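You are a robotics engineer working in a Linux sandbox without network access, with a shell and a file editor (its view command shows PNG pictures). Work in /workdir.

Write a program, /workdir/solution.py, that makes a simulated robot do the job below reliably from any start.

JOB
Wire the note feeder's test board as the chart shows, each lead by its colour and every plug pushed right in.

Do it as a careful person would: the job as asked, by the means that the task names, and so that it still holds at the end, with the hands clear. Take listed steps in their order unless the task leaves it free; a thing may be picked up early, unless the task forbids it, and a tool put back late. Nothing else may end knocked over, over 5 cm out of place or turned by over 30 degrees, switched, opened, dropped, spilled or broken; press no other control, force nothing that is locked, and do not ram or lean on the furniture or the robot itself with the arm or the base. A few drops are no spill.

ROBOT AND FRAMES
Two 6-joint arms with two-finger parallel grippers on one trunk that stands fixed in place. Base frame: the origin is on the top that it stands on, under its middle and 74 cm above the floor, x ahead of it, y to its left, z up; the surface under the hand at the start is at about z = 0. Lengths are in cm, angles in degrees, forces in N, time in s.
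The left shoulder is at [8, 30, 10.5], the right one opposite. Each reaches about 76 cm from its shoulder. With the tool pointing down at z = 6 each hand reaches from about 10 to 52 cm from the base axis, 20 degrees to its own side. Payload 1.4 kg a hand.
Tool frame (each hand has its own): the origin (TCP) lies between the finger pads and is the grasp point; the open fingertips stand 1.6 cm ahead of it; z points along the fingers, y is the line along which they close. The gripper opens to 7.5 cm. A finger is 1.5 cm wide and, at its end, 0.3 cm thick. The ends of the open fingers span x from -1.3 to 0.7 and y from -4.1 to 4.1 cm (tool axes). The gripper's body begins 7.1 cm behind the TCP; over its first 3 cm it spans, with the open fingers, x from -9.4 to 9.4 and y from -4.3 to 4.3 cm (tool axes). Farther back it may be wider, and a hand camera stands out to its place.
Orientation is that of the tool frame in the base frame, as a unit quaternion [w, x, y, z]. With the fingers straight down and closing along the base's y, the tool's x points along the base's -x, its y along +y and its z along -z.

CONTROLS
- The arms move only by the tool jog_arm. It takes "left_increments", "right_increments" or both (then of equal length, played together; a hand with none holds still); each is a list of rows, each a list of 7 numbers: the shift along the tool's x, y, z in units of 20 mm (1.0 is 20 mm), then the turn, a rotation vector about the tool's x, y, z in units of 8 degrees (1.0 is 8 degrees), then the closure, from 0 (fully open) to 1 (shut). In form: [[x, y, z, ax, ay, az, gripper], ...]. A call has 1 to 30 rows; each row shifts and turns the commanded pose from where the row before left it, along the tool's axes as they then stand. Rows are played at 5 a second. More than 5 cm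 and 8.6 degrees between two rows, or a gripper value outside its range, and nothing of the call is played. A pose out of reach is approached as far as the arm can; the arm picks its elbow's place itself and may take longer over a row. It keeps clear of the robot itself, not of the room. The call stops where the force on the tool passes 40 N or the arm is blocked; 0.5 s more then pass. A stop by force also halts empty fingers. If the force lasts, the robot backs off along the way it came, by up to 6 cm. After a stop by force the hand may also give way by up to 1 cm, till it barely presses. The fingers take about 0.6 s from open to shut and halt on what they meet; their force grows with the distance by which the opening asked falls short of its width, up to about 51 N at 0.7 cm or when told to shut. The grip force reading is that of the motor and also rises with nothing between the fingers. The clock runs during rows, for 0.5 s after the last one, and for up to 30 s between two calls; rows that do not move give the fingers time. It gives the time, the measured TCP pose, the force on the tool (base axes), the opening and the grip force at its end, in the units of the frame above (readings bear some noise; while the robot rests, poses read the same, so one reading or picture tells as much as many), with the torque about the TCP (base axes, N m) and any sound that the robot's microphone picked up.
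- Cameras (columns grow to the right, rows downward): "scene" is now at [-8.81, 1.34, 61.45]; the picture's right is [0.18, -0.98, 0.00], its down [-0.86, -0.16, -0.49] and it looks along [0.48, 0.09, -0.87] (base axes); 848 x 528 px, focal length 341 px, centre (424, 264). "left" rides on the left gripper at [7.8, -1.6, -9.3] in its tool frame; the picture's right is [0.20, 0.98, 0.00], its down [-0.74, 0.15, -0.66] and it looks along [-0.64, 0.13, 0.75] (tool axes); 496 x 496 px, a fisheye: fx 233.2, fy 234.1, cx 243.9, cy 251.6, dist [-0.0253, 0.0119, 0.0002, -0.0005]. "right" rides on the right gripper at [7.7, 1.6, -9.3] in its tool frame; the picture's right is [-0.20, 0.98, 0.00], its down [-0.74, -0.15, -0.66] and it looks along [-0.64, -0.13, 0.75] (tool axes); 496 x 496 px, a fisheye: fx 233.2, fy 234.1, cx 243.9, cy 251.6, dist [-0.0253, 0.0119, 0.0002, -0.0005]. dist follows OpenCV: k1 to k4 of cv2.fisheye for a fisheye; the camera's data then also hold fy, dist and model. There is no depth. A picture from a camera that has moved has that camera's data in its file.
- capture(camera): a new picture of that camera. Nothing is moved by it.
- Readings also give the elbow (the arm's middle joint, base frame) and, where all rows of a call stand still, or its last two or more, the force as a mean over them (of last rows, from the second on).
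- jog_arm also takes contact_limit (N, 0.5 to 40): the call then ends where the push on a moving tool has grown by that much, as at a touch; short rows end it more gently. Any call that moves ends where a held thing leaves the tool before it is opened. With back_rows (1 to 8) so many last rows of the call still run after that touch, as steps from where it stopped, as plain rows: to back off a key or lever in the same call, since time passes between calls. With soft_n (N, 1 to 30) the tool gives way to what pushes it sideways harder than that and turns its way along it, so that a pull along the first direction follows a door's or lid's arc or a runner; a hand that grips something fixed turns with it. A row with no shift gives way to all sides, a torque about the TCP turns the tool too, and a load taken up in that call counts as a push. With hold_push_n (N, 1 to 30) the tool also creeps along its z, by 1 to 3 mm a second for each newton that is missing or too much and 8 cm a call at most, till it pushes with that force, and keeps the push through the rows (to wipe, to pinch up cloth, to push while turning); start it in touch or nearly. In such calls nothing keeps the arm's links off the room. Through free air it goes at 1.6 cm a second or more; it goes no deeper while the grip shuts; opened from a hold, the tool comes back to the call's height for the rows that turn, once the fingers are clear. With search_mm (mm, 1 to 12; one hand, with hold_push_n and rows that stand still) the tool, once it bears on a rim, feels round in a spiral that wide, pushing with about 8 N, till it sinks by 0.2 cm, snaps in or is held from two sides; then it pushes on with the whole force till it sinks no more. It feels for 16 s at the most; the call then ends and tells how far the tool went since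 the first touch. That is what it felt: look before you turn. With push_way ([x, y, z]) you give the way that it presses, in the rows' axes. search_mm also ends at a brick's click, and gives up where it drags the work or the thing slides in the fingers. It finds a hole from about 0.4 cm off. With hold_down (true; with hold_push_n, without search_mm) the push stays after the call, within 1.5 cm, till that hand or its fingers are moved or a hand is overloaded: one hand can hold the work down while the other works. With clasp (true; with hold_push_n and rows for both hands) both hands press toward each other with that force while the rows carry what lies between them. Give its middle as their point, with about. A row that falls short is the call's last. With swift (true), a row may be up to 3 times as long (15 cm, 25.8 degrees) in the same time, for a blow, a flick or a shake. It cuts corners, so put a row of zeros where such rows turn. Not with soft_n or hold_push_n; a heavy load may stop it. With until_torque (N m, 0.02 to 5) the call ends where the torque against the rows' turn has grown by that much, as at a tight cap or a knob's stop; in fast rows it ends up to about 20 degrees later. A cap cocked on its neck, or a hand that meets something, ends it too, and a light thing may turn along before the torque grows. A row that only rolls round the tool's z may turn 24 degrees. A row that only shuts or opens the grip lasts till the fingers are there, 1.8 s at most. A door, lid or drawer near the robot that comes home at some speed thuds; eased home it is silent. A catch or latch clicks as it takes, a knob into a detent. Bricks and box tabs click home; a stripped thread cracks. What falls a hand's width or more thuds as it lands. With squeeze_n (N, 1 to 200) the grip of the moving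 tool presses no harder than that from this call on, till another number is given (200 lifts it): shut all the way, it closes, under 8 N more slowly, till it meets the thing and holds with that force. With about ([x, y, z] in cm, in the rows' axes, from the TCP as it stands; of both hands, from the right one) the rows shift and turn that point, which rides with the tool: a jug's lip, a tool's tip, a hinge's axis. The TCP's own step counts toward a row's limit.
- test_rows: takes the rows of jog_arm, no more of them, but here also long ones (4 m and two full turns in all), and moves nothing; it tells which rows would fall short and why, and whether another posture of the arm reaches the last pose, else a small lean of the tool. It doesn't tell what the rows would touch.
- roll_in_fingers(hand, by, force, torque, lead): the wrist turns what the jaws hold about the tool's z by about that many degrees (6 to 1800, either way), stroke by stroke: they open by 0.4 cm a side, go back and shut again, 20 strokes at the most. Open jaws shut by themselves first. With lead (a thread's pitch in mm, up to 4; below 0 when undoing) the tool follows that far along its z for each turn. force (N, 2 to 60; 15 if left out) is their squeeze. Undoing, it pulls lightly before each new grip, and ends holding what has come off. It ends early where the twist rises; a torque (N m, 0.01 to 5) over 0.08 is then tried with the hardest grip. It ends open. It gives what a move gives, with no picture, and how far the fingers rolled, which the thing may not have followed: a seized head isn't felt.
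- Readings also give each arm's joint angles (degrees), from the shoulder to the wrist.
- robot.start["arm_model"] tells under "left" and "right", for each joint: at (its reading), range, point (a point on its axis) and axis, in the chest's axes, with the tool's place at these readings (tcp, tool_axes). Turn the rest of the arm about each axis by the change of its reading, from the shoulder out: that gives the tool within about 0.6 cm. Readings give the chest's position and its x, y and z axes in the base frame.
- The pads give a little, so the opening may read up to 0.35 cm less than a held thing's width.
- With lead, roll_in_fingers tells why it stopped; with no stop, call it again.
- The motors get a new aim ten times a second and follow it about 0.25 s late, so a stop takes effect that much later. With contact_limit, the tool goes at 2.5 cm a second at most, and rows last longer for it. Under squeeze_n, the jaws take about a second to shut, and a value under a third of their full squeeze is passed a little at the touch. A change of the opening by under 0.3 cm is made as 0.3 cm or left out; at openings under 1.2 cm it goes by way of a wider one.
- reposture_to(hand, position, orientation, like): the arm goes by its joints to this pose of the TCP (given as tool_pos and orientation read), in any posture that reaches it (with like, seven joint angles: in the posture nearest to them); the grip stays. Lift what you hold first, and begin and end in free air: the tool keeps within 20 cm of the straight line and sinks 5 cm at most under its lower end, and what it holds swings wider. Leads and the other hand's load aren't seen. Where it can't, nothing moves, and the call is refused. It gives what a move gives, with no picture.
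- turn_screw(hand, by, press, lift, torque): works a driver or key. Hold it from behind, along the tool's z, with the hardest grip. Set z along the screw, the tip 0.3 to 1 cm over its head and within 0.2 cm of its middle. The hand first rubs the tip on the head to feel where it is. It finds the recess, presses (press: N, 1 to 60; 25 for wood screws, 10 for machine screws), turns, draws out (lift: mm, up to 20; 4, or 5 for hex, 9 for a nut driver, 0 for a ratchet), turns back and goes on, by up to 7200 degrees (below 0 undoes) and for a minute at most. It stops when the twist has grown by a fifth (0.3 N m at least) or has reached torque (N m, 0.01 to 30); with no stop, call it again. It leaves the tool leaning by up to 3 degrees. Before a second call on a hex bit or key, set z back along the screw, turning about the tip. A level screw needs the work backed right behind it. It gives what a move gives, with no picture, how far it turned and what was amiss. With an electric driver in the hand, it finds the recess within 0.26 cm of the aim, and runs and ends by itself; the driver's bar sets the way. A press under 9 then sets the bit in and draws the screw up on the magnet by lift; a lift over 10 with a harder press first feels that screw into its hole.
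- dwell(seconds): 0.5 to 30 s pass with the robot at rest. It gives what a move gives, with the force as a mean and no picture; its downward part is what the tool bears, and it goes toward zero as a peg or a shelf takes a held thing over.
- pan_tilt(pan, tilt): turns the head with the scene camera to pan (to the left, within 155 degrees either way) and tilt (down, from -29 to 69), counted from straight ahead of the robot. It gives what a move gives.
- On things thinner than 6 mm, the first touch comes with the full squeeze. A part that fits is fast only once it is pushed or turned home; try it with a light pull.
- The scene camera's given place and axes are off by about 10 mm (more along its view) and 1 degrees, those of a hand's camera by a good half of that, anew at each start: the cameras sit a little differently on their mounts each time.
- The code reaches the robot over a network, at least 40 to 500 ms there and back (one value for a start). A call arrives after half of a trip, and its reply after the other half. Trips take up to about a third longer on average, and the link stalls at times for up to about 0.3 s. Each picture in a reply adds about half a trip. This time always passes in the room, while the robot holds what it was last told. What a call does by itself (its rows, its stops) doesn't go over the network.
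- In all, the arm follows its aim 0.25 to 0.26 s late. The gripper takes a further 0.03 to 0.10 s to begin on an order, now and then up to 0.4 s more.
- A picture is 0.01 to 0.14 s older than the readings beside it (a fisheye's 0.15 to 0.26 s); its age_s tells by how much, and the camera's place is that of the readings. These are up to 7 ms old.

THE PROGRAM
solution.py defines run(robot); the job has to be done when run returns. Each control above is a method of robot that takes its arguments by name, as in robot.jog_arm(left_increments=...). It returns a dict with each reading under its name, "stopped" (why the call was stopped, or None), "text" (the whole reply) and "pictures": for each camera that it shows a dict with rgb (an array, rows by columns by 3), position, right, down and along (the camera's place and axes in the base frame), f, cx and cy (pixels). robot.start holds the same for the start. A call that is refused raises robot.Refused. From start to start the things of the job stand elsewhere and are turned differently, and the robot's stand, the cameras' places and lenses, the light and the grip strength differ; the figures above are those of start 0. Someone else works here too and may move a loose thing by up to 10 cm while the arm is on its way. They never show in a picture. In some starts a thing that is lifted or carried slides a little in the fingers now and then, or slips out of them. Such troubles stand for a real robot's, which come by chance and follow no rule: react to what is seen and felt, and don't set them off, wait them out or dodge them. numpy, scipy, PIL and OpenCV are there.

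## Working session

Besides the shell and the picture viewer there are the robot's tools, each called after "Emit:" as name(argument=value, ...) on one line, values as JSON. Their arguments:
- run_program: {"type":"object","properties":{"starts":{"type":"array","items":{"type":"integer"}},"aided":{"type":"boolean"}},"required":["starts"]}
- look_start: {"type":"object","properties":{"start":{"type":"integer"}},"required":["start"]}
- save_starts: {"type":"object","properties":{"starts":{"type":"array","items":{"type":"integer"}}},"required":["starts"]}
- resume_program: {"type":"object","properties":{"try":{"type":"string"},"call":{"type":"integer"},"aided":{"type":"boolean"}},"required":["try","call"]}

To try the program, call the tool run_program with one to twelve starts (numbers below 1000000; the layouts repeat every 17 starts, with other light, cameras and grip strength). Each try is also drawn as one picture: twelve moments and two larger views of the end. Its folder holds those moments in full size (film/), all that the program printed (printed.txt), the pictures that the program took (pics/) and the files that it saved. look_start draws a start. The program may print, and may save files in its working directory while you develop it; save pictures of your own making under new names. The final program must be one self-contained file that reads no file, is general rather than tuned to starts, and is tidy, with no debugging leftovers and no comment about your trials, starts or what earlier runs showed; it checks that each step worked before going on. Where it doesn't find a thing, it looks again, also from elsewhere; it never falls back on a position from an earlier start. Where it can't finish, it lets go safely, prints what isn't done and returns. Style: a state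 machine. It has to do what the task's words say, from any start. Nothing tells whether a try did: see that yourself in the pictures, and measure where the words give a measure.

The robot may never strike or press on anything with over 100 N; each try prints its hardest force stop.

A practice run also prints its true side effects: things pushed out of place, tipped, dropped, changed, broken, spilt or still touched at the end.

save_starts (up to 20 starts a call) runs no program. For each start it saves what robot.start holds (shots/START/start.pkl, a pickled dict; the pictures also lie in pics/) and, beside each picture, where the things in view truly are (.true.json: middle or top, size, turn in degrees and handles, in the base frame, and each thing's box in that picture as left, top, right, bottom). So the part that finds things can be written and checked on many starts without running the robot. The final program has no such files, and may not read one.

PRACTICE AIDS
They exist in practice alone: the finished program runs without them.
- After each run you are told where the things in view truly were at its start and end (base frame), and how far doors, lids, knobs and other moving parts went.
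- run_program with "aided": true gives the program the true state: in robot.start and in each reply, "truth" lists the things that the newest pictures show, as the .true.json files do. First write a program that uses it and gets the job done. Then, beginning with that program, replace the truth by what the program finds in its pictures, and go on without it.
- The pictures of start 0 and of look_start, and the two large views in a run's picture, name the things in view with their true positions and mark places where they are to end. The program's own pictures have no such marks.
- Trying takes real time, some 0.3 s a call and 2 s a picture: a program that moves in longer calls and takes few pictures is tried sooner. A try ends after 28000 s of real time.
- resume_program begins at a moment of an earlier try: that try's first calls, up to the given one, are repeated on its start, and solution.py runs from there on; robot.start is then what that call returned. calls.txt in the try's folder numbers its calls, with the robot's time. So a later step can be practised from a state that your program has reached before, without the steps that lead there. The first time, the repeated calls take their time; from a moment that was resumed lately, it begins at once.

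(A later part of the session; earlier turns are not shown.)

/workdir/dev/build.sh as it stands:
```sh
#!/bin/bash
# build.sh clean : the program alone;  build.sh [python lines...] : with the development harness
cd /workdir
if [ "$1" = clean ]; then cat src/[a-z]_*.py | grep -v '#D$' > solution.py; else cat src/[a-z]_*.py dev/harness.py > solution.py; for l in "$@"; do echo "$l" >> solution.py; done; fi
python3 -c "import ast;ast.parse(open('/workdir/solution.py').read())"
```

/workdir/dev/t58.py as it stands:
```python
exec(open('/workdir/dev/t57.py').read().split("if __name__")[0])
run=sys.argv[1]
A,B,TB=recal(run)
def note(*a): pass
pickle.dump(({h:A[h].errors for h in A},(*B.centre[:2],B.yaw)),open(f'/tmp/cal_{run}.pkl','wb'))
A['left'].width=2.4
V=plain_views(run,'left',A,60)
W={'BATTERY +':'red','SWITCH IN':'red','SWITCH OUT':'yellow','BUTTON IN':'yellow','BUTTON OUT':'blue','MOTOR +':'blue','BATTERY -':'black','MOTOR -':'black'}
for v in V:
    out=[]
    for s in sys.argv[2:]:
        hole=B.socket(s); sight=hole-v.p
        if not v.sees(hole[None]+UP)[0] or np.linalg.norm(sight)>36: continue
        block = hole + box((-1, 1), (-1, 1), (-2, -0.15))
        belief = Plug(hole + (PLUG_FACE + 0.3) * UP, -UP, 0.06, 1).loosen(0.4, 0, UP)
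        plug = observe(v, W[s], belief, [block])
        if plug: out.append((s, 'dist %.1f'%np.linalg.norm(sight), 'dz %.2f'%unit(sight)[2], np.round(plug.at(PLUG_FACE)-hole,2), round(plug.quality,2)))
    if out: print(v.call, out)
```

```bash
cd /workdir; cat src/e_room.py dev/harness.py
```

```text
# -------------------------------------------------------------------------- room and travel

# What stands on the board, as (u, v, half size along u, half size along v, top).
FIXTURES = ([(0, 0, *BOARD_HALF, BOARD_TOP), (-8.3, 7.7, 3, 2.2, 5), (7.8, 7.7, 4, 2.2, 6.1),
             (-8.3, -7.5, 2, 1.8, 5), (8, -7.5, 2, 2, 5)]
            + [(u, v, *BLOCK_HALF, BLOCK_TOP) for u, v in BLOCKS])
FIXTURE_COLOURS = [("blue", "black"), ("yellow", "black"), ("red", "black"), ("black",)]
SEATED_TOP = 8.4
CORD_TOP = 12.0                                   # a cord rises straight from its plug up to here ...
ARCH_TOP, ARCH_SWAY, ARCH_BULGE = 19.0, 7.5, 2.5  # ... and with both plugs in it arches so high, aside and beyond them
LEASH = 21.0                                      # how far a cord may span between the bends at its two plugs


class Room:
    """What the hands have to keep clear of, and ways for them to travel."""

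    def __init__(self, board, chart, arms):
        self.board, self.chart, self.arms = board, chart, arms
        self.posts = [(np.zeros(2), 6.0, 70.0)] + [(arm.base[:2], 7.0, 21.0) for arm in arms]
        self.seated = {}                          # socket name: colour of the plug in it
        self.leash = None                         # where the held plug's cord is anchored, if it is

    def fixed_clearance(self, points):
        """Distance from each point to the chart, the walls and the robot's posts."""
        u, v, z = np.moveaxis(self.chart.local(points), -1, 0)
        gaps = [np.maximum(np.maximum(abs(u) - 22, 0.9 * (0.45 * z - v) - 1.5), z - 28), 17 - v, points[..., 1] - WALL]
        gaps += [np.maximum(np.linalg.norm(points[..., :2] - axis, axis=-1) - radius, z - top)
                 for axis, radius, top in self.posts]
        return np.min(gaps, 0)

    def clearance(self, points, cords=False, but=None):
        """Distance from each point to the nearest obstacle, but for the plug in one socket; with cords, those too."""
        size = (2, 2, CORD_TOP) if cords else (0.6, 0.6, SEATED_TOP)
        plugs = [(*SOCKETS[name], *size) for name in self.seated if name != but]
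        u, v, z = np.moveaxis(self.board.local(points), -1, 0)
        gaps = [np.maximum(np.maximum(abs(u - bu) - du, abs(v - bv) - dv), z - top)
                for bu, bv, du, dv, top in FIXTURES + plugs]
        return np.min([z, self.fixed_clearance(points), *gaps], 0)

    def anchor(self, colour):
        """Where the cord of this colour rises from a seated plug, if it does."""
        sockets = [self.board.socket(name) for name, tint in self.seated.items() if tint == colour]
        return at_height(sockets[0], SEATED_TOP) if sockets else None

    def lookalikes(self, colour):
        """The fixtures and seated plugs that have this colour too, as solids."""
        boxes = [fixture for fixture, tints in zip(FIXTURES[1:], FIXTURE_COLOURS) if colour in tints]
        boxes += [(*SOCKETS[name], 0.7, 0.7, SEATED_TOP) for name, tint in self.seated.items() if tint == colour]
        return [self.board.centre + box((u - du, u + du), (v - dv, v + dv), (BOARD_TOP, top)) @ self.board.axes.T
                for u, v, du, dv, top in boxes]

    def resting_place(self, eye, sight):
        """Where a plug seen along this line lies on the table, the board or a block; None if it is in their sides."""
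        line = eye + np.outer((eye[2] - np.array([BLOCK_TOP, BOARD_TOP, 0]) - PLUG_RADIUS) / -sight[2], sight)
        level = 0 if self.board.beyond_blocks(line[0]) < 0 else 1 if self.board.beyond(line[1]) < 0 else 2
        return line[level] if self.clearance(np.linspace(eye, line[level], 40)).min() > 0.1 else None

    def may_lie_at(self, point, colour):
        """Whether a loose plug of this colour can be at this point."""
        anchor = self.anchor(colour)
        return (min(math.dist(point[:2], axis) for axis, _, _ in self.posts) > 11
                and (anchor is None or 2.5 < math.dist(point[:2], anchor[:2]) < CORD_LENGTH + 2))

    def rest_on_ground(self, plug):
        """Take in that a plug whose front is seen about as low as it can lie does lie there."""
        place, radius = (PLUG_TIP, 0.15) if plug.axis[2] < -0.3 else (PLUG_FACE, PLUG_RADIUS)
        lowest = radius + (BOARD_TOP if self.board.beyond(plug.at(place)) < 0 else 0.0)
        return plug.learn(place, UP, lowest * UP, 0.1) if plug.at(place)[2] < lowest + 0.4 else plug

    def rings(self, view, board):
        """The empty sockets that this view shows about where they would be with this pose of the board."""
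        return find_rings(view, board, RING_REACH, [name for name in SOCKETS if name not in self.seated])

    def follow_board(self, view):
        """Whether this view shows that the board has been moved; if so, its new pose is taken over.

        A part of the board can match in the wrong place, so the sockets have to bear the new pose out.
        """
        board = self.board
        seen, score = locate_board(view, board.centre, 13, board.yaw + np.arange(-30, 31, 1.5))
        _, unmoved = locate_board(view, board.centre, 0.6, board.yaw + np.arange(-1, 2))
        note("    board", score, unmoved, seen and board.local(seen.centre))  #D
        if score > max(0.25, 1.05 * unmoved):
            rings = self.rings(view, seen)
            gain = len(rings) - len(self.rings(view, board))
            if gain > 0 or gain == 0 and score > max(0.35, 2 * unmoved):
                self.board = seen.fitted(view, rings)
                note("    moved", gain, board.local(self.board.centre))  #D
        return self.board is not board

    def cord_slack(self, arm, q, grasp):
        """By how much the cord of a plug in this grasp is neither taut nor wound round the fingers at q.

        From a plug that is held from behind, the cord leaves between the fingers on the side away from the camera.
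        """
        if self.leash is None or grasp is None:
            return np.full(q.shape[:-1], math.inf)
        p, R = arm.pose(q)
        anchor = np.einsum("...i,...ij->...j", self.leash - p, R) - grasp.rear
        chord = anchor + 2 * R[..., 2, :] + 3 * grasp.axis
        bend = np.arccos(-unit(chord) @ grasp.axis)
        span = np.linalg.norm(chord, axis=-1) + 1.5 * (bend - np.sin(bend))
        unwound = 0.45 * np.abs(anchor[..., 1]) - anchor @ np.cross((0, 1, 0), grasp.axis) - 0.5
        return np.minimum(LEASH - span, unwound if grasp.axis[2] > 0.7 else math.inf)

    def gap(self, arm, q, other_hand=None):
        """Distance of the hand from all else at q; other_hand is a search tree of that one's outline."""
        points = arm.outline(q)
        gaps = self.clearance(points, cords=True)
        if other_hand is not None:
            gaps = np.minimum(gaps, other_hand.query(points, distance_upper_bound=9)[0])
        return gaps.min(-1)

    def headroom(self, points):
        """Distance from each point to the spaces in which the cords of finished leads arch."""
        local, gaps = self.board.local(points), [np.full(points.shape[:-1], math.inf)]
        for colour in COLOURS:
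            ends = np.array([SOCKETS[name] for name, tint in self.seated.items() if tint == colour])
            if len(ends) == 2:
                span = np.abs(ends[0] - ends[1])
                half = np.r_[np.maximum(span / 2 + ARCH_BULGE, ARCH_SWAY - span), ARCH_TOP]
                gaps.append((np.abs(local - np.r_[ends.mean(0), 0]) - half).max(-1))
        return np.min(gaps, 0)

    def route(self, arm, goal, gap, headroom):
        """Joint vectors by way of which the arm gets to goal with a slack cord and so much room, or None.

        Near an end that has less room, less is asked; the arches count only if both ends are out of them.
        """
        other_hand = cKDTree(next(other for other in self.arms if other is not arm).outline())

        def leeway(q):
            return np.stack([self.gap(arm, q, other_hand), self.cord_slack(arm, q, arm.load),
                             self.headroom(arm.outline(q)).min(-1)], -1)

        ends = [(end, leeway(end)) for end in (arm.q, goal)]
        least = gap, 0.0, headroom if all(there[2] > -1.5 for _, there in ends) else -math.inf

        def free(q):
            wanted = np.min([np.abs(q - end).max(1, keepdims=True) / 0.1 + there for end, there in ends], 0)
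            return (leeway(q) > np.minimum(wanted, least) - 0.3).all(1)

        def passable(a, b):
            return free(np.linspace(a, b, 3 + int(np.abs(b - a).max() / 0.05))).all()

        if passable(arm.q, goal):
            return []
        trees = [[[arm.q]], [[goal]]]             # the ways known from either end
        for spread in np.linspace(0.08, 0.45, 12):
            stops = RANDOM.normal(arm.q + RANDOM.uniform(0, 1, (400, 1)) * (goal - arm.q), spread)
            for stop in stops[(arm.chain.margin(stops) > 3) & free(stops)][:60]:
                ways = [min(tree, key=lambda way: math.dist(way[-1], stop) + 0.15 * len(way)) for tree in trees]
                joined = [passable(way[-1], stop) for way in ways]
                if all(joined):
                    path = [*ways[0], stop, *ways[1][::-1]]
                    for i in range(len(path) - 2, 0, -1):
                        if passable(path[i - 1], path[i + 1]):
                            del path[i]
                    return path[1:-1]
                for tree, way in itertools.compress(zip(trees, ways), joined):
                    tree.append([*way, stop])
        return None

    def travel(self, arm, goal, **options):
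        for gap, headroom in ((2.5, 1.0), (1.8, -2.0), (1.2, -math.inf)):
            via = self.route(arm, goal, gap, headroom)
            if via is not None:
                return arm.go(goal, via, **options)
        raise Setback(f"no free way for the {arm.name} arm")

    def viewpoints(self, arm, target, near, far, steepest=1.0):
        """Joint vectors that give the hand camera a free view of target, and the lines of sight."""
        low, high = np.radians([(-40, -40, 36, -40, 35, -112), (40, 75, 150, 84, 145, 112)])
        postures, sights = np.empty((0, 6)), np.empty((0, 3))
        for _ in range(5):
            q = RANDOM.uniform(low, high, (50000, 6))
            q[:, 0] += math.radians(yaw_of(target - arm.base)) * arm.chain.axes[0, 2]
            p, R = arm.camera_pose(q)
            sight, distance = unit(target - p), np.linalg.norm(target - p, axis=1)
            local = np.einsum("ni,nij->nj", sight, R)
            good = (near < distance) & (distance < far) & (local[:, 1] < -0.25) & (local[:, 2] > cosd(42))
            good &= (-steepest < sight[:, 2]) & (sight[:, 2] < -0.55)
            q, sight = q[good][:400], sight[good][:400]
            good = (self.gap(arm, q) > 2.5) & (self.headroom(arm.outline(q)).min(-1) > 0) & (arm.chain.margin(q) > 3)
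            postures, sights = np.vstack([postures, q[good]]), np.vstack([sights, sight[good]])
            if len(postures) > 20:
                break
        return postures, sights




# ---- development harness
import pickle, time as _time, base64, zlib, traceback
class Logged:
    def __init__(s, robot):
        s._r = robot; s.start = robot.start; s.Refused = robot.Refused; s.log = []; s.n = 0; s.clock = 0; s.truth = []; s.keep('start', {}, robot.start)
    def keep(s, name, kw, r):
        s.last = r; s.clock = r.get('time', s.clock)
        for p in r.get('pictures', {}).values(): p['tag'] = s.n
        if r.get('pictures'): s.truth = r.get('truth', [])
        r = dict(r)
        if r.get('stopped'): note('!! stopped', r['stopped'])
        if any('reach' in k for k in r): note('!! reach', [k for k in r if 'reach' in k])
        if 'pictures' in r: r['pictures'] = {c: {k: v for k, v in p.items() if k != 'rgb'} for c, p in r['pictures'].items()}
        s.log.append((name, kw, r))
    def __getattr__(s, name):
        if name.startswith('__'): raise AttributeError(name)
        def call(**kw):
            r = getattr(s._r, name)(**kw); s.n += 1; s.keep(name, kw, r)
            return r
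        return call
    def save(s): pickle.dump(s.log, open('log.pkl', 'wb')); pickle.dump(_fits, open('fits.pkl', 'wb')); pickle.dump(_states, open('states.pkl', 'wb'))
def truth(r, name): return [t for t in r.get('truth', []) if name in t['name']]
_notes = open('notes.txt', 'w'); _fits = []; _states = {}; _tb = {}
def note(*a):
    with np.printoptions(suppress=True, precision=2, linewidth=200): print(*[round(float(x), 2) if isinstance(x, (float, np.floating)) else x for x in a], file=_notes, flush=True)
def keep_fit(view, belief, fit, screens, colour, seen):
    _fits.append((view.tag, colour, view.p, view.R, belief.centre, belief.axis, belief.doubt.copy(), fit.centre, fit.axis, list(screens), seen))
def _true_board(job):
    for t in job.robot.truth:
        if 'board' in t['name']: _tb['b'] = Board(*t['centre'][:2], t['yaw'])
    if 'b' not in _tb:
        for t in truth(job.robot.start, 'board'): _tb['b'] = Board(*t['centre'][:2], t['yaw'])
    return _tb.get('b')
def true_plug(job, plug):
    """belief minus truth, in the board's axes"""
    T = [np.array(t['centre']) for t in job.robot.truth if t['name'] == job.colour + ' plug']; B = _true_board(job)
    if not T or B is None: return None
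    return min((job.room.board.local(plug.at(0.15)) - B.local(t) for t in T), key=np.linalg.norm)
def true_tip(job):
    T = [t for t in job.robot.truth if t['name'] == job.colour + ' plug']; B = _true_board(job)
    if not T or B is None: return None
    t = min(T, key=lambda t: math.dist(t['centre'], B.socket(job.socket)))
    return B.local(np.array(t['centre'])) - (*SOCKETS[job.socket], 7.2), t.get('tilt')
def _plain(x):
    if isinstance(x, Logged): return ('$robot',)
    if hasattr(x, '__self__') and isinstance(x.__self__, Job): return ('$method', x.__name__)
    if isinstance(x, (Arm, Chain, Board, Room, Plug, Job)): return ('$' + type(x).__name__, {k: _plain(v) for k, v in vars(x).items() if k != 'survey'})
    if isinstance(x, dict): return {k: _plain(v) for k, v in x.items()}
    if isinstance(x, (list, tuple)): return type(x)(_plain(v) for v in x)
    return x
def _alive(x, robot):
    if isinstance(x, tuple) and x and isinstance(x[0], str) and x[0].startswith('$'):
        if x[0] == '$robot': return robot
        if x[0] == '$method': return x
        o = object.__new__(globals()[x[0][1:]]); vars(o).update({k: _alive(v, robot) for k, v in x[1].items()}); return o
    if isinstance(x, dict): return {k: _alive(v, robot) for k, v in x.items()}
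    if isinstance(x, (list, tuple)): return type(x)(_alive(v, robot) for v in x)
    return x
class _Enough(Exception): pass
LIMIT = 99; RESUME = None
def checkpoint(job, state):
    _states[job.robot.n] = pickle.dumps((state.__name__, _plain(job)))
    if job.room and len(job.home) >= LIMIT: raise _Enough
def run(robot):
    r = Logged(robot)
    try:
        if RESUME:
            name, plain = pickle.loads(zlib.decompress(base64.b64decode(RESUME[min(RESUME, key=lambda t: abs(t - robot.start['time']))]))); job = _alive(plain, r); job.survey = getattr(job, name)
            if getattr(job, 'again', None): job.again = getattr(job, job.again[1])
            for k, v in DEFAULTS.items(): vars(job).setdefault(k, v)
            for a in (job.left, job.right): vars(a).setdefault('aim_known', True)
            job.room.arms = (job.left, job.right)
            if MORE: globals()['LIMIT'] = len(job.home) + MORE
        else: job = Job(r)
        job.run()
    except _Enough: pass
    except Exception: note(traceback.format_exc()); raise
    finally: r.save()
DEFAULTS = {}; MORE = 0
def keep_cand(*a): pass
_print = print
def print(*a, **k):
    if 'file' in k or str(a[0]).startswith(('All', 'Not')): _print(*a, **k)
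ONLY = None
def restrict(job):
    if ONLY:
        for c in job.todo[:job.todo.index(ONLY[0])]:
            for n in job.wiring[c]: job.room.seated[n] = c
        job.todo = [c for c in job.todo if c in ONLY]
```

```bash
cd /workdir; python3 dev/mkjob.py 045_start517 "done('black'); job.todo=['yellow','yellow','red','red','blue','blue']; job.colour='yellow'; job.socket='SWITCH OUT'; job.hole=B.socket(job.socket); job.left.load=REAR_GRASP.copy().loosen(0.2,5); job.left.opening=0.0; job.trailing=job.free_spot(job.hole)" "left.reset_aim()
self.closing=unit(left.pose()[1][:,1]*(1,1,0)); self.sides_tried=[self.closing]
self.check_load(left)
self.again=self.approach
return self.seat" > /tmp/res.txt; bash dev/build.sh MORE=2 "$(cat /tmp/res.txt)"; tail -12 solution.py | cut -c1-160
```

```text
MORE=2
RESUME = {0: 'eJzNWHlcVNUeZ5thcSkVRUkUffjAEnCJF/qAc1kCBBmEMENBGoYZ7sAwF+7MyJIKGJtyE8Jr4YKloLl8MnivVDS9LKVCJqQfJBFJUXPjiQsQZtQ7dxsWZ5Dq83mv88c9957fOb/z/Z3fek+GyZ
def dev_start(self):
    left, right, room = self.left, self.right, self.room
    for a in (left, right):
        a.read(self.robot.start); a.q = a.aim = a.reading
    left.reset_aim()
    self.closing=unit(left.pose()[1][:,1]*(1,1,0)); self.sides_tried=[self.closing]
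    self.check_load(left)
    self.again=self.approach
    return self.seat
Job.dev_start = dev_start
```

Emit:
resume_program(try="045_start517", call=302, aided=true)

```text
start 517: the program ran to its end; ended at 820 s after 113 calls; force stops 0; side effects: none; picture: runs/051_start517/film.png
truly, at the start (base frame, cm): red lead middle [26.0, 5.7, 0.4]; red plug middle [34.8, 10.0, 0.6], turned 92.0 degrees; red plug middle [35.7, 6.1, 0.6], turned -73.0 degrees; yellow lead middle [26.2, 0.6, 0.3]; yellow plug middle [36.0, 1.0, 0.6], turned 76.0 degrees; yellow plug middle [35.3, -2.9, 0.6], turned -89.0 degrees; blue lead middle [41.8, 48.2, 0.3]; blue plug middle [37.0, 56.7, 0.6], turned 2.0 degrees; blue plug middle [40.8, 58.0, 0.6], turned 156.0 degrees; black lead middle [37.3, -11.8, 0.3]; black plug middle [46.6, -8.9, 0.6], turned 84.0 degrees; black plug middle [47.0, -12.9, 0.6], turned -73.0 degrees; test board middle [32.3, 32.4, 3.1], turned -97.0 degrees; wiring chart middle [61.0, 30.3, 13.3], turned -91.0 degrees
truly, at the end (base frame, cm): red lead middle [26.4, 11.6, 0.5]; red plug middle [34.7, 11.6, 0.7], turned -96.0 degrees; red plug middle [36.0, 8.6, 0.7], turned -103.0 degrees; yellow lead middle [30.1, 33.6, 14.5]; yellow plug middle [28.4, 25.9, 5.9], turned 81.0 degrees; yellow plug middle [30.2, 39.7, 5.9], turned 45.0 degrees; blue lead middle [41.9, 48.2, 0.3]; blue plug middle [37.0, 56.7, 0.6], turned -53.0 degrees; black lead middle [32.7, 31.3, 11.5]; black plug middle [34.4, 25.1, 5.9], turned 86.0 degrees; black plug middle [36.2, 38.9, 5.9], turned 60.0 degrees; test board middle [32.3, 32.4, 3.1], turned -97.0 degrees; wiring chart middle [61.0, 30.3, 13.3], turned -91.0 degrees
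```

```bash
cd /workdir; cat runs/051_start517/notes.txt | cut -c1-220 | grep -v settle | head -120
```

```text
STATE dev_start yellow SWITCH OUT call 0 t 625.9
    observe 3 yellow [0.62 0.61 0.66] 40 [ 0.12  0.26 -0.13] [ 2.34 -0.53 -0.07]
    observe 3 yellow [0.64 0.62 0.62] 41 [ 0.19  0.39 -0.22] [ 1.34  0.04 -0.06]
    load [0.22 0.02 1.1 ] 62.8 0.01 width 1.09 quality 0.4 0.39
STATE seat yellow SWITCH OUT call 3 t 628.2
    push 6 True [-0.07  0.08 -0.61] [ 0.4 -0.1  9. ] set()
    push 10 True [-0.11  0.04 -0.91] [-1.7 -1.  14.5] set()
    push 14 True [-0.21 -0.02 -1.12] [-0.6 -0.5 17.3] set()
    push 18 True [-0.42 -0.09 -1.42] [-0.3 -0.4 22.2] set()
    push 22 True [-0.56 -0.15 -1.57] [-2.5 -1.6 25.2] set()
    push 26 True [-0.62 -0.16 -1.66] [-4.7 -1.7 30.1] set()
    eased [-0.12  0.09 -1.03] [-2.1 -2.   4.8]
    truth (array([-0.09,  0.01, -0.8 ]), 2)
    push 6 True [-0.   -0.06 -1.24] [-2.3 -2.4 15.2] set()
    push 10 True [-0.04 -0.1  -1.39] [-0.3 -1.4 19.3] set()
    push 14 True [-0.16 -0.14 -1.76] [-0.7 -1.1 18.6] set()
    push 18 True [-0.39 -0.22 -2.07] [-0.7 -1.2 20.6] {'snap'}
    push 22 True [-0.49 -0.27 -2.19] [ 0.5 -1.2 23.2] {'snap'}
    push 26 True [-0.54 -0.35 -2.3 ] [-0.9 -1.9 27.2] {'snap'}
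    push 30 True [-0.61 -0.36 -2.39] [-0.4 -0.1 28. ] {'snap'}
    push 34 True [-0.62 -0.4  -2.47] [ 0.8 -0.9 32.4] {'snap'}
    eased [-0.02 -0.07 -1.84] [-3.  -2.4  3.2]
    released {'snap'} (array([ 0.01,  0.03, -1.3 ]), 0)
STATE release yellow SWITCH OUT call 25 t 661.5
STATE review yellow SWITCH OUT call 29 t 667.1
STATE find yellow SWITCH OUT call 29 t 667.1
    board 0.05 0.0 [-11.61 -12.17   0.  ]
    observe 31 yellow [0.88 0.82 0.78] 44 [-0.21 -0.03  0.27] [-13.06   2.3    0.87]
    observe 31 yellow [0.89 0.83 0.77] 44 [0.07 1.22 0.18] [-12.2    2.15   1.22]
    observe 31 yellow [0.69 0.61 0.4 ] 14 [ 0.26 -0.37  0.02] [ 0.52 -0.3   9.29]
    observe 31 yellow [0.51 0.38 0.31] 44 [-0.26  0.14 -0.07] [ 2.88 -1.05  9.03]
    observe 31 yellow [0.51 0.36 0.32] 44 [-0.34  0.23 -0.02] [-0.18  0.06 -9.56]
    observe 31 blue [0.98 0.89 0.71] 35 [ 0.12  0.01 -0.06] [2.57 0.93 0.97]
    observe 31 blue [0.97 0.89 0.71] 40 [-0.05 -0.02 -0.04] [3.02 1.1  0.15]
  look_over left [29.12 60.6   0.  ] 31 {'yellow': [([30.3, 61.0, 0.6], 1.59)], 'blue': [([37.1, 57.1, 0.6], 1.89), ([40.9, 58.3, 0.6], 1.87)]}
!! miss left [-0.26  0.11 -1.2 ] [ 0.05  1.37  0.03  0.24  1.33 -0.19] 32
    board 0.19 0.16 [-1.49 -0.17  0.  ]
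    observe 33 yellow [0.82 0.7  0.7 ] 44 [ 0.04 -0.05 -0.02] [ 4.66 -0.82  3.18]
    observe 33 blue [0.97 0.9  0.74] 44 [-0.    0.06 -0.05] [2.83 1.03 0.83]
    observe 33 blue [0.95 0.88 0.64] 44 [ 0.04 -0.06 -0.01] [ 0.4   0.15 -2.14]
    observe 33 blue [0.47 0.47 0.39] 41 [-0.18 -0.15 -0.04] [-1.28 -0.47 -7.35]
    observe 33 blue [0.47 0.43 0.2 ] 40 [-0.06  0.37  0.1 ] [ 8.97  3.26 -0.43]
  look_over left [30.28 61.02  0.59] 33 {'yellow': [([30.2, 61.1, 0.6], 1.67)], 'blue': [([40.9, 58.4, 0.6], 1.94), ([37.0, 57.1, 0.6], 1.93)]}
STATE pick yellow SWITCH OUT call 33 t 677.0
  pick left [30.16 61.06  0.58] [0.13 0.99 0.02] -1 0 173.09 cost -0.26 False
    observe 37 yellow [0.84 0.82 0.7 ] 34 [0.02 0.1  0.16] [-16.81   2.15  -1.43]
    belief left [30.16 61.06  0.74] [ 0.16  0.97 -0.2 ] truth [-0.07  0.06 -0.19]
    observe 39 yellow [0.73 0.69 0.63] 34 [ 0.05 -0.02  0.08] [-6.33  1.18  0.56]
    belief left [30.2  60.96  0.87] [ 0.15  0.95 -0.29] truth [ 0.03  0.11 -0.07]
    down [-0.08 -0.01 -0.13] [0.1 0.2 0.7]
    observe 45 yellow [0.41 0.4  0.52] 17 [0.06 0.15 0.07] [-0.77 -0.28 -1.29]
    observe 45 yellow [0.41 0.41 0.51] 17 [ 0.05  0.26 -0.05] [-0.15 -0.39 -1.33]
    load [-1.01 -0.    0.83] 163.4 -0.01 width 1.12 quality 0.12 0.12
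STATE present yellow SWITCH OUT call 45 t 695.0
  station [33.91 26.21 23.83] -66.11 [-0.65 -0.29  0.7 ] [ 0.49  0.02 -0.09 -0.14 -0.28]
STATE clamp yellow SWITCH OUT call 47 t 703.5
    observe 49 yellow [0.51 0.49 0.56] 18 [ 0.06 -0.02  0.  ] [ 0.42  0.18 -1.66]
    observe 49 yellow [0.51 0.5  0.56] 18 [ 0.14 -0.08 -0.02] [ 0.18  0.07 -2.  ]
    load [-0.99  0.01  0.78] 162.68 -0.02 width 1.12 quality 0.16 0.17
    left belief [33.77 26.2  23.84] [ 0.41 -0.91 -0.01] truth [-0.27 -0.08 -0.06]
    observe 52 yellow [0.53 0.52 0.62] 28 [ 0.27 -0.05 -0.04] [ 0.57  0.27 -1.23]
    right belief [34.01 26.15 23.79] [ 0.41 -0.91 -0.01]
    observe 55 yellow [0.53 0.52 0.56] 30 [ 0.2  -0.05  0.03] [ 1.13  0.51 -0.85]
    right belief [34.16 26.06 23.78] [ 0.41 -0.91 -0.02]
    clamped 0.2 [-0.3  0.2  0.2] [0.5 0.6 1.2]
STATE regrasp yellow SWITCH OUT call 62 t 726.7
    observe 66 yellow [0.82 0.81 0.68] 34 [ 0.31 -0.12 -0.38] [-1.84 -0.83 -0.65]
    belief left [33.86 25.95 23.75] [ 0.42 -0.91 -0.01] truth [-0.02 -0.05 -0.15]
    observe 68 yellow [0.85 0.85 0.57] 31 [ 0.21 -0.03  0.05] [1.9  0.88 0.54]
    belief left [33.96 25.97 23.89] [ 0.41 -0.91 -0.02] truth [-0.06  0.04 -0.01]
    observe 70 yellow [0.85 0.84 0.56] 32 [ 0.16 -0.14 -0.09] [2.02 0.9  1.06]
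    belief left [33.99 25.9  23.92] [ 0.41 -0.91 -0.02] truth [0.01 0.08 0.02]
    observe 79 yellow [0.74 0.72 0.53] 40 [ 0.27 -0.12 -0.28] [2.89 1.27 1.44]
    observe 79 yellow [0.76 0.74 0.53] 41 [ 0.5  -0.18 -0.53] [1.29 0.58 0.08]
    load [0.24 0.   1.16] 63.13 0.01 width 1.12 quality 0.38 0.39
STATE approach yellow SWITCH OUT call 79 t 757.8
  approach -23.59 [ 19.06 -13.32 116.18  71.81 115.08  78.11]
STATE insert yellow BUTTON IN call 80 t 764.4
    observe 82 yellow [0.57 0.55 0.49] 42 [ 0.12  0.36 -0.26] [ 3.02 -1.76  0.03]
    observe 82 yellow [0.59 0.57 0.47] 39 [ 0.17  0.54 -0.36] [ 1.12 -1.25  0.02]
    load [0.31 0.01 1.13] 64.32 -0.0 width 1.09 quality 0.27 0.27
    board 0.54 0.54 [0. 0. 0.]
    hole [ 0.04 -0.03  0.  ]
    peck [0.2  0.78 0.  ] depth -0.11 [-2.4  0.1  9. ] truth (array([0.01, 0.03, 3.8 ]), 1)
    observe 84 yellow [0.67 0.66 0.53] 34 [ 0.13  0.26 -0.21] [12.66 -4.69 -0.04]
    miss [0.21 1.05 0.  ] True tilt [0.56 3.28] truth (array([-1.  ,  0.11,  0.  ]), 2)
    peck [-0.01 -0.27  0.  ] depth 0.05 [-1.4  0.4  7.7] truth (array([-1.  ,  0.11,  0.  ]), 2)
    observe 86 yellow [0.64 0.62 0.46] 39 [ 0.09  0.27 -0.2 ] [1.78 0.29 0.  ]
    miss [-0.19 -0.16  0.  ] True tilt [-0.84  0.74] truth (array([ 0.14, -0.15,  0.  ]), 5)
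    peck [ 0.09 -0.18  0.  ] depth 0.01 [ 1.2 -1.1 10.5] truth (array([ 0.14, -0.15,  0.  ]), 5)
    observe 88 yellow [0.69 0.68 0.48] 37 [ 0.08  0.21 -0.24] [ 9.72 -3.99 -0.05]
    miss [0.06 0.03 0.  ] True tilt [0.76 2.81] truth (array([0.01, 0.03, 0.  ]), 5)
    peck [ 0.02 -0.28  0.  ] depth -0.01 [-0.7 -0.1  9.3] truth (array([0.01, 0.03, 0.  ]), 5)
    observe 90 yellow [0.66 0.65 0.49] 37 [ 0.07  0.21 -0.25] [ 9.88 -3.51 -0.03]
    miss [-0.07 -0.05  0.  ] True tilt [0.35 2.91] truth (array([ 0.13, -0.05,  0.  ]), 5)
    peck [ 0.12 -0.12  0.  ] depth 0.3 [1.1 1.2 4.9] truth (array([ 0.13, -0.05,  0.  ]), 5)
    cord 92 [0. 0. 0.]
STATE seat yellow BUTTON IN call 92 t 790.7
    push 6 True [ 0.01  0.1  -0.69] [ 0.3 -2.   8.4] set()
    push 10 True [-0.    0.07 -0.74] [-0.7 -1.5 14.9] set()
    push 14 True [-0.05  0.09 -0.81] [-0.9 -2.5 17.8] set()
    push 18 True [-0.16  0.08 -1.  ] [-1.5 -2.  21.7] set()
    push 22 True [-0.35  0.14 -1.21] [-0.8 -1.6 26.3] set()
    push 26 True [-0.38  0.14 -1.25] [-0.9 -2.6 32.8] set()
    eased [-0.    0.16 -0.79] [-3.2 -0.8  3.3]
    truth (array([-0.09,  0.02, -0.7 ]), 2)
    push 6 True [ 0.01 -0.01 -1.  ] [-1.7 -1.2 13.4] set()
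    push 10 True [ 0.02 -0.04 -1.19] [-1.3 -0.3 17.1] set()
    push 14 True [-0.02 -0.09 -1.56] [-0.5 -0.3 20.2] {'snap'}
    push 18 True [-0.27 -0.03 -1.81] [ 0.9 -0.1 22.7] {'snap'}
    push 22 True [-0.34 -0.01 -1.92] [ 0.7 -0.9 24.3] {'snap'}
    push 26 True [-0.39 -0.03 -1.98] [-2.8  0.4 28.9] {'snap'}
    push 30 True [-0.39 -0.03 -1.99] [-1.6  0.7 31.9] {'snap'}
    eased [-0.   -0.03 -1.54] [-1.  -0.2  4.4]
    released {'snap'} (array([-0.07, -0.08, -1.3 ]), 1)
STATE release yellow BUTTON IN call 113 t 818.9
```

```bash
cd /workdir; python3 dev/mkjob.py 045_start513 "done('black','yellow','red','blue'); job.todo=[]; job.colour='blue'; job.socket='BUTTON OUT'; job.hole=B.socket(job.socket); job.left.opening=2.4" "left.reset_aim()
return self.release" > /tmp/res.txt; bash dev/build.sh "$(cat /tmp/res.txt)"; tail -8 solution.py | cut -c1-160; sed -n 812,824p runs/045_start513/calls.txt | cut -c1-200
```

```text
RESUME = {0: 'eJzNWHlYFEcW5xoONYqBiBgOlyjCesWQxGCAaiACcgyHGNd4YDM09MAwPemZkYAHCBnA2IpoR8WY/RZFRTSRaDQEjT0KRERFzXgGjQGJaIgfaIQlnlt9gYyAZvePTf8x1f3eq1e/V6/eUZNl8e
def dev_start(self):
    left, right, room = self.left, self.right, self.room
    for a in (left, right):
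        a.read(self.robot.start); a.q = a.aim = a.reading
    left.reset_aim()
    return self.release
Job.dev_start = dev_start
812 1496.9 s jog_arm
813 1498.4 s jog_arm
814 1503.1 s jog_arm
815 1508.8 s jog_arm
816 1510.1 s jog_arm
817 1511.0 s jog_arm
818 1511.2 s capture
819 1513.6 s jog_arm
820 1514.5 s jog_arm
821 1514.7 s capture
822 1516.5 s jog_arm
823 1519.2 s jog_arm
824 1519.4 s capture
```

Emit:
resume_program(try="045_start513", call=818, aided=true)

```text
start 513: the program ran to its end; ended at 1542 s after 22 calls; force stops 0; side effects: none; picture: runs/052_start513/film.png
truly, at the start (base frame, cm): red lead middle [26.6, 5.8, 0.3]; red plug middle [35.9, 8.9, 0.6], turned 85.0 degrees; red plug middle [36.4, 4.9, 0.6], turned -79.0 degrees; yellow lead middle [26.8, 0.5, 0.3]; yellow plug middle [36.6, 1.0, 0.6], turned 78.0 degrees; yellow plug middle [35.9, -3.0, 0.6], turned -90.0 degrees; blue lead middle [40.7, 55.1, 0.3]; blue plug middle [41.2, 64.9, 0.6], turned 158.0 degrees; blue plug middle [45.1, 63.9, 0.6], turned 3.0 degrees; black lead middle [38.0, -10.7, 0.3]; black plug middle [44.7, -3.6, 0.6], turned 114.0 degrees; black plug middle [47.0, -6.8, 0.6], turned -43.0 degrees; test board middle [30.9, 32.2, 3.1], turned -88.0 degrees; wiring chart middle [61.3, 26.3, 13.3], turned -90.0 degrees
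truly, at the end (base frame, cm): red lead middle [35.4, 45.4, 11.9]; red plug middle [29.6, 42.5, 5.8], turned 11.0 degrees; red plug middle [35.6, 42.1, 5.8], turned -25.0 degrees; yellow lead middle [26.5, 32.8, 10.8]; yellow plug middle [28.5, 24.5, 5.8], turned 71.0 degrees; yellow plug middle [29.4, 38.5, 5.8], turned 54.0 degrees; blue lead middle [30.0, 22.3, 14.3]; blue plug middle [34.3, 20.2, 5.9], turned -12.0 degrees; blue plug middle [28.3, 20.5, 5.8], turned -98.0 degrees; black lead middle [36.7, 30.7, 11.4]; black plug middle [34.5, 24.2, 5.8], turned -23.0 degrees; black plug middle [35.4, 38.1, 5.8], turned 50.0 degrees; test board middle [31.9, 31.3, 3.0], turned -93.0 degrees; yellow t-shirt middle [46.6, 87.8, 3.2], its own corners (two of the hem, then the upper outer ends) [[47.0, 79.9, 0.1], [46.2, 87.1, 0.1], [56.4, 92.7, 0.1], [38.9, 82.3, 0.1]], the middle of its top edge [48.8, 96.2, 0.5], 20% lying open
All eight plugs are in.
```

```bash
cd /workdir; cat runs/052_start513/notes.txt | cut -c1-220 | grep -v settle | head -60
```

```text
STATE dev_start blue BUTTON OUT call 0 t 1511.2
STATE release blue BUTTON OUT call 1 t 1512.3
!! miss left [-0.72  0.44 -0.66] [ 0.01  0.02  1.01  1.07 -0.06  0.01] 2
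!! miss left [-2.3   0.54 -2.18] [ 0.05  1.33  2.71  3.38 -2.67  0.01] 3
!! miss left [-1.97  0.74 -1.6 ] [ 0.04  0.01  2.45  3.02 -1.47  0.01] 5
!! shed 15
!! miss left [1.27 0.33 0.81] [-0.61 -0.99 -0.96 -1.3   2.35  0.04] 7
!! miss left [-1.51  0.5  -1.01] [ 0.03  0.34  1.83  2.2  -0.9   0.03] 8
!! miss left [-1.54  0.35 -1.1 ] [ 0.22  0.85  1.7   2.3  -1.22 -0.17] 10
!! shed 30
!! miss left [1.42 0.61 0.56] [-1.19 -0.86 -1.26 -1.06  2.56 -0.46] 12
STATE review blue BUTTON OUT call 17 t 1534.3
```

View /workdir/runs/052_start513/film.png

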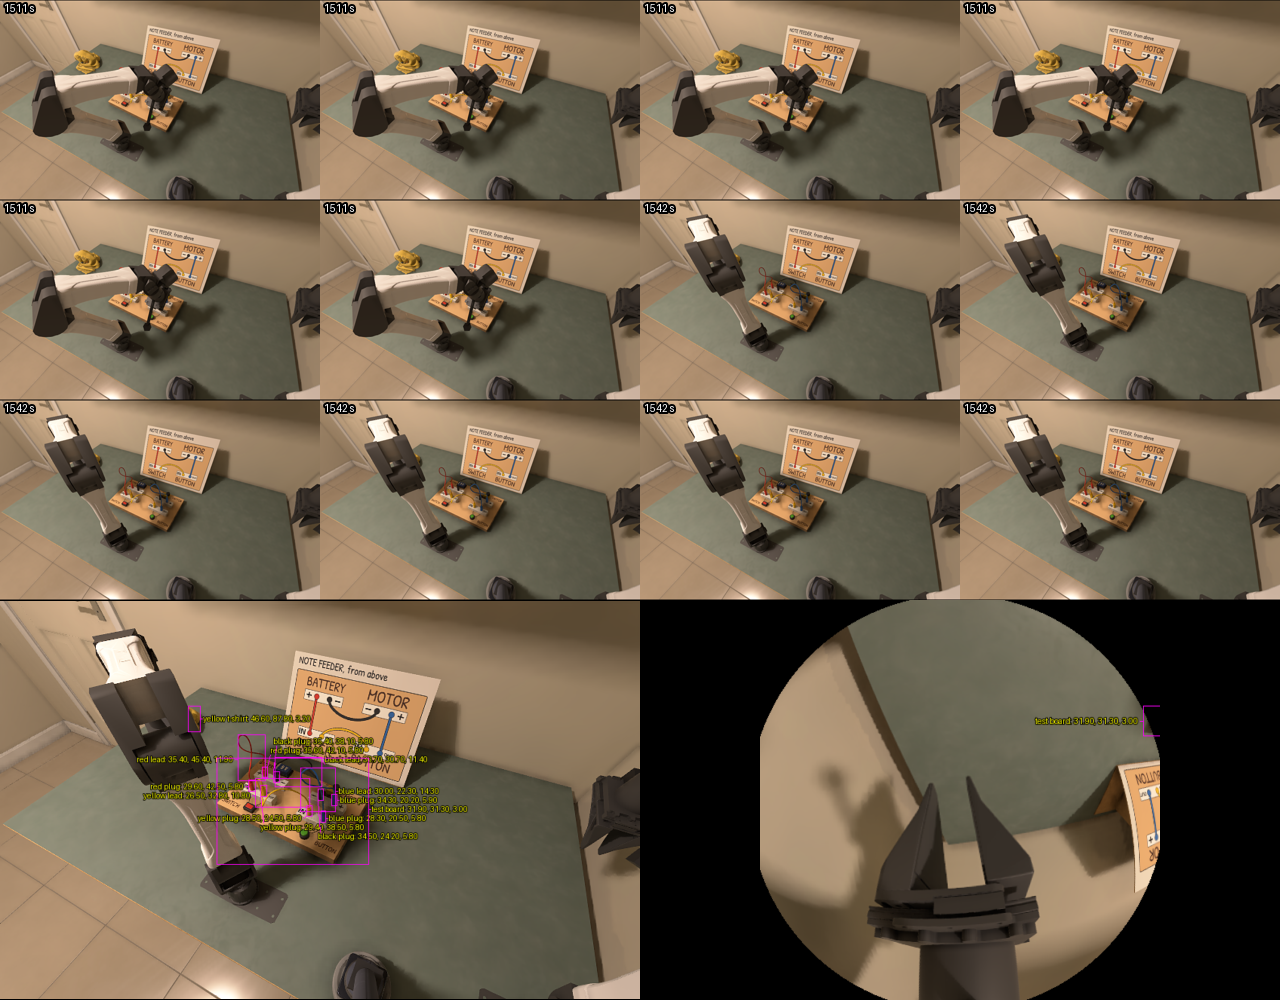

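```bash
cd /workdir; bash dev/build.sh; cp -r src /tmp/src_053
```

```text
(no output)
```

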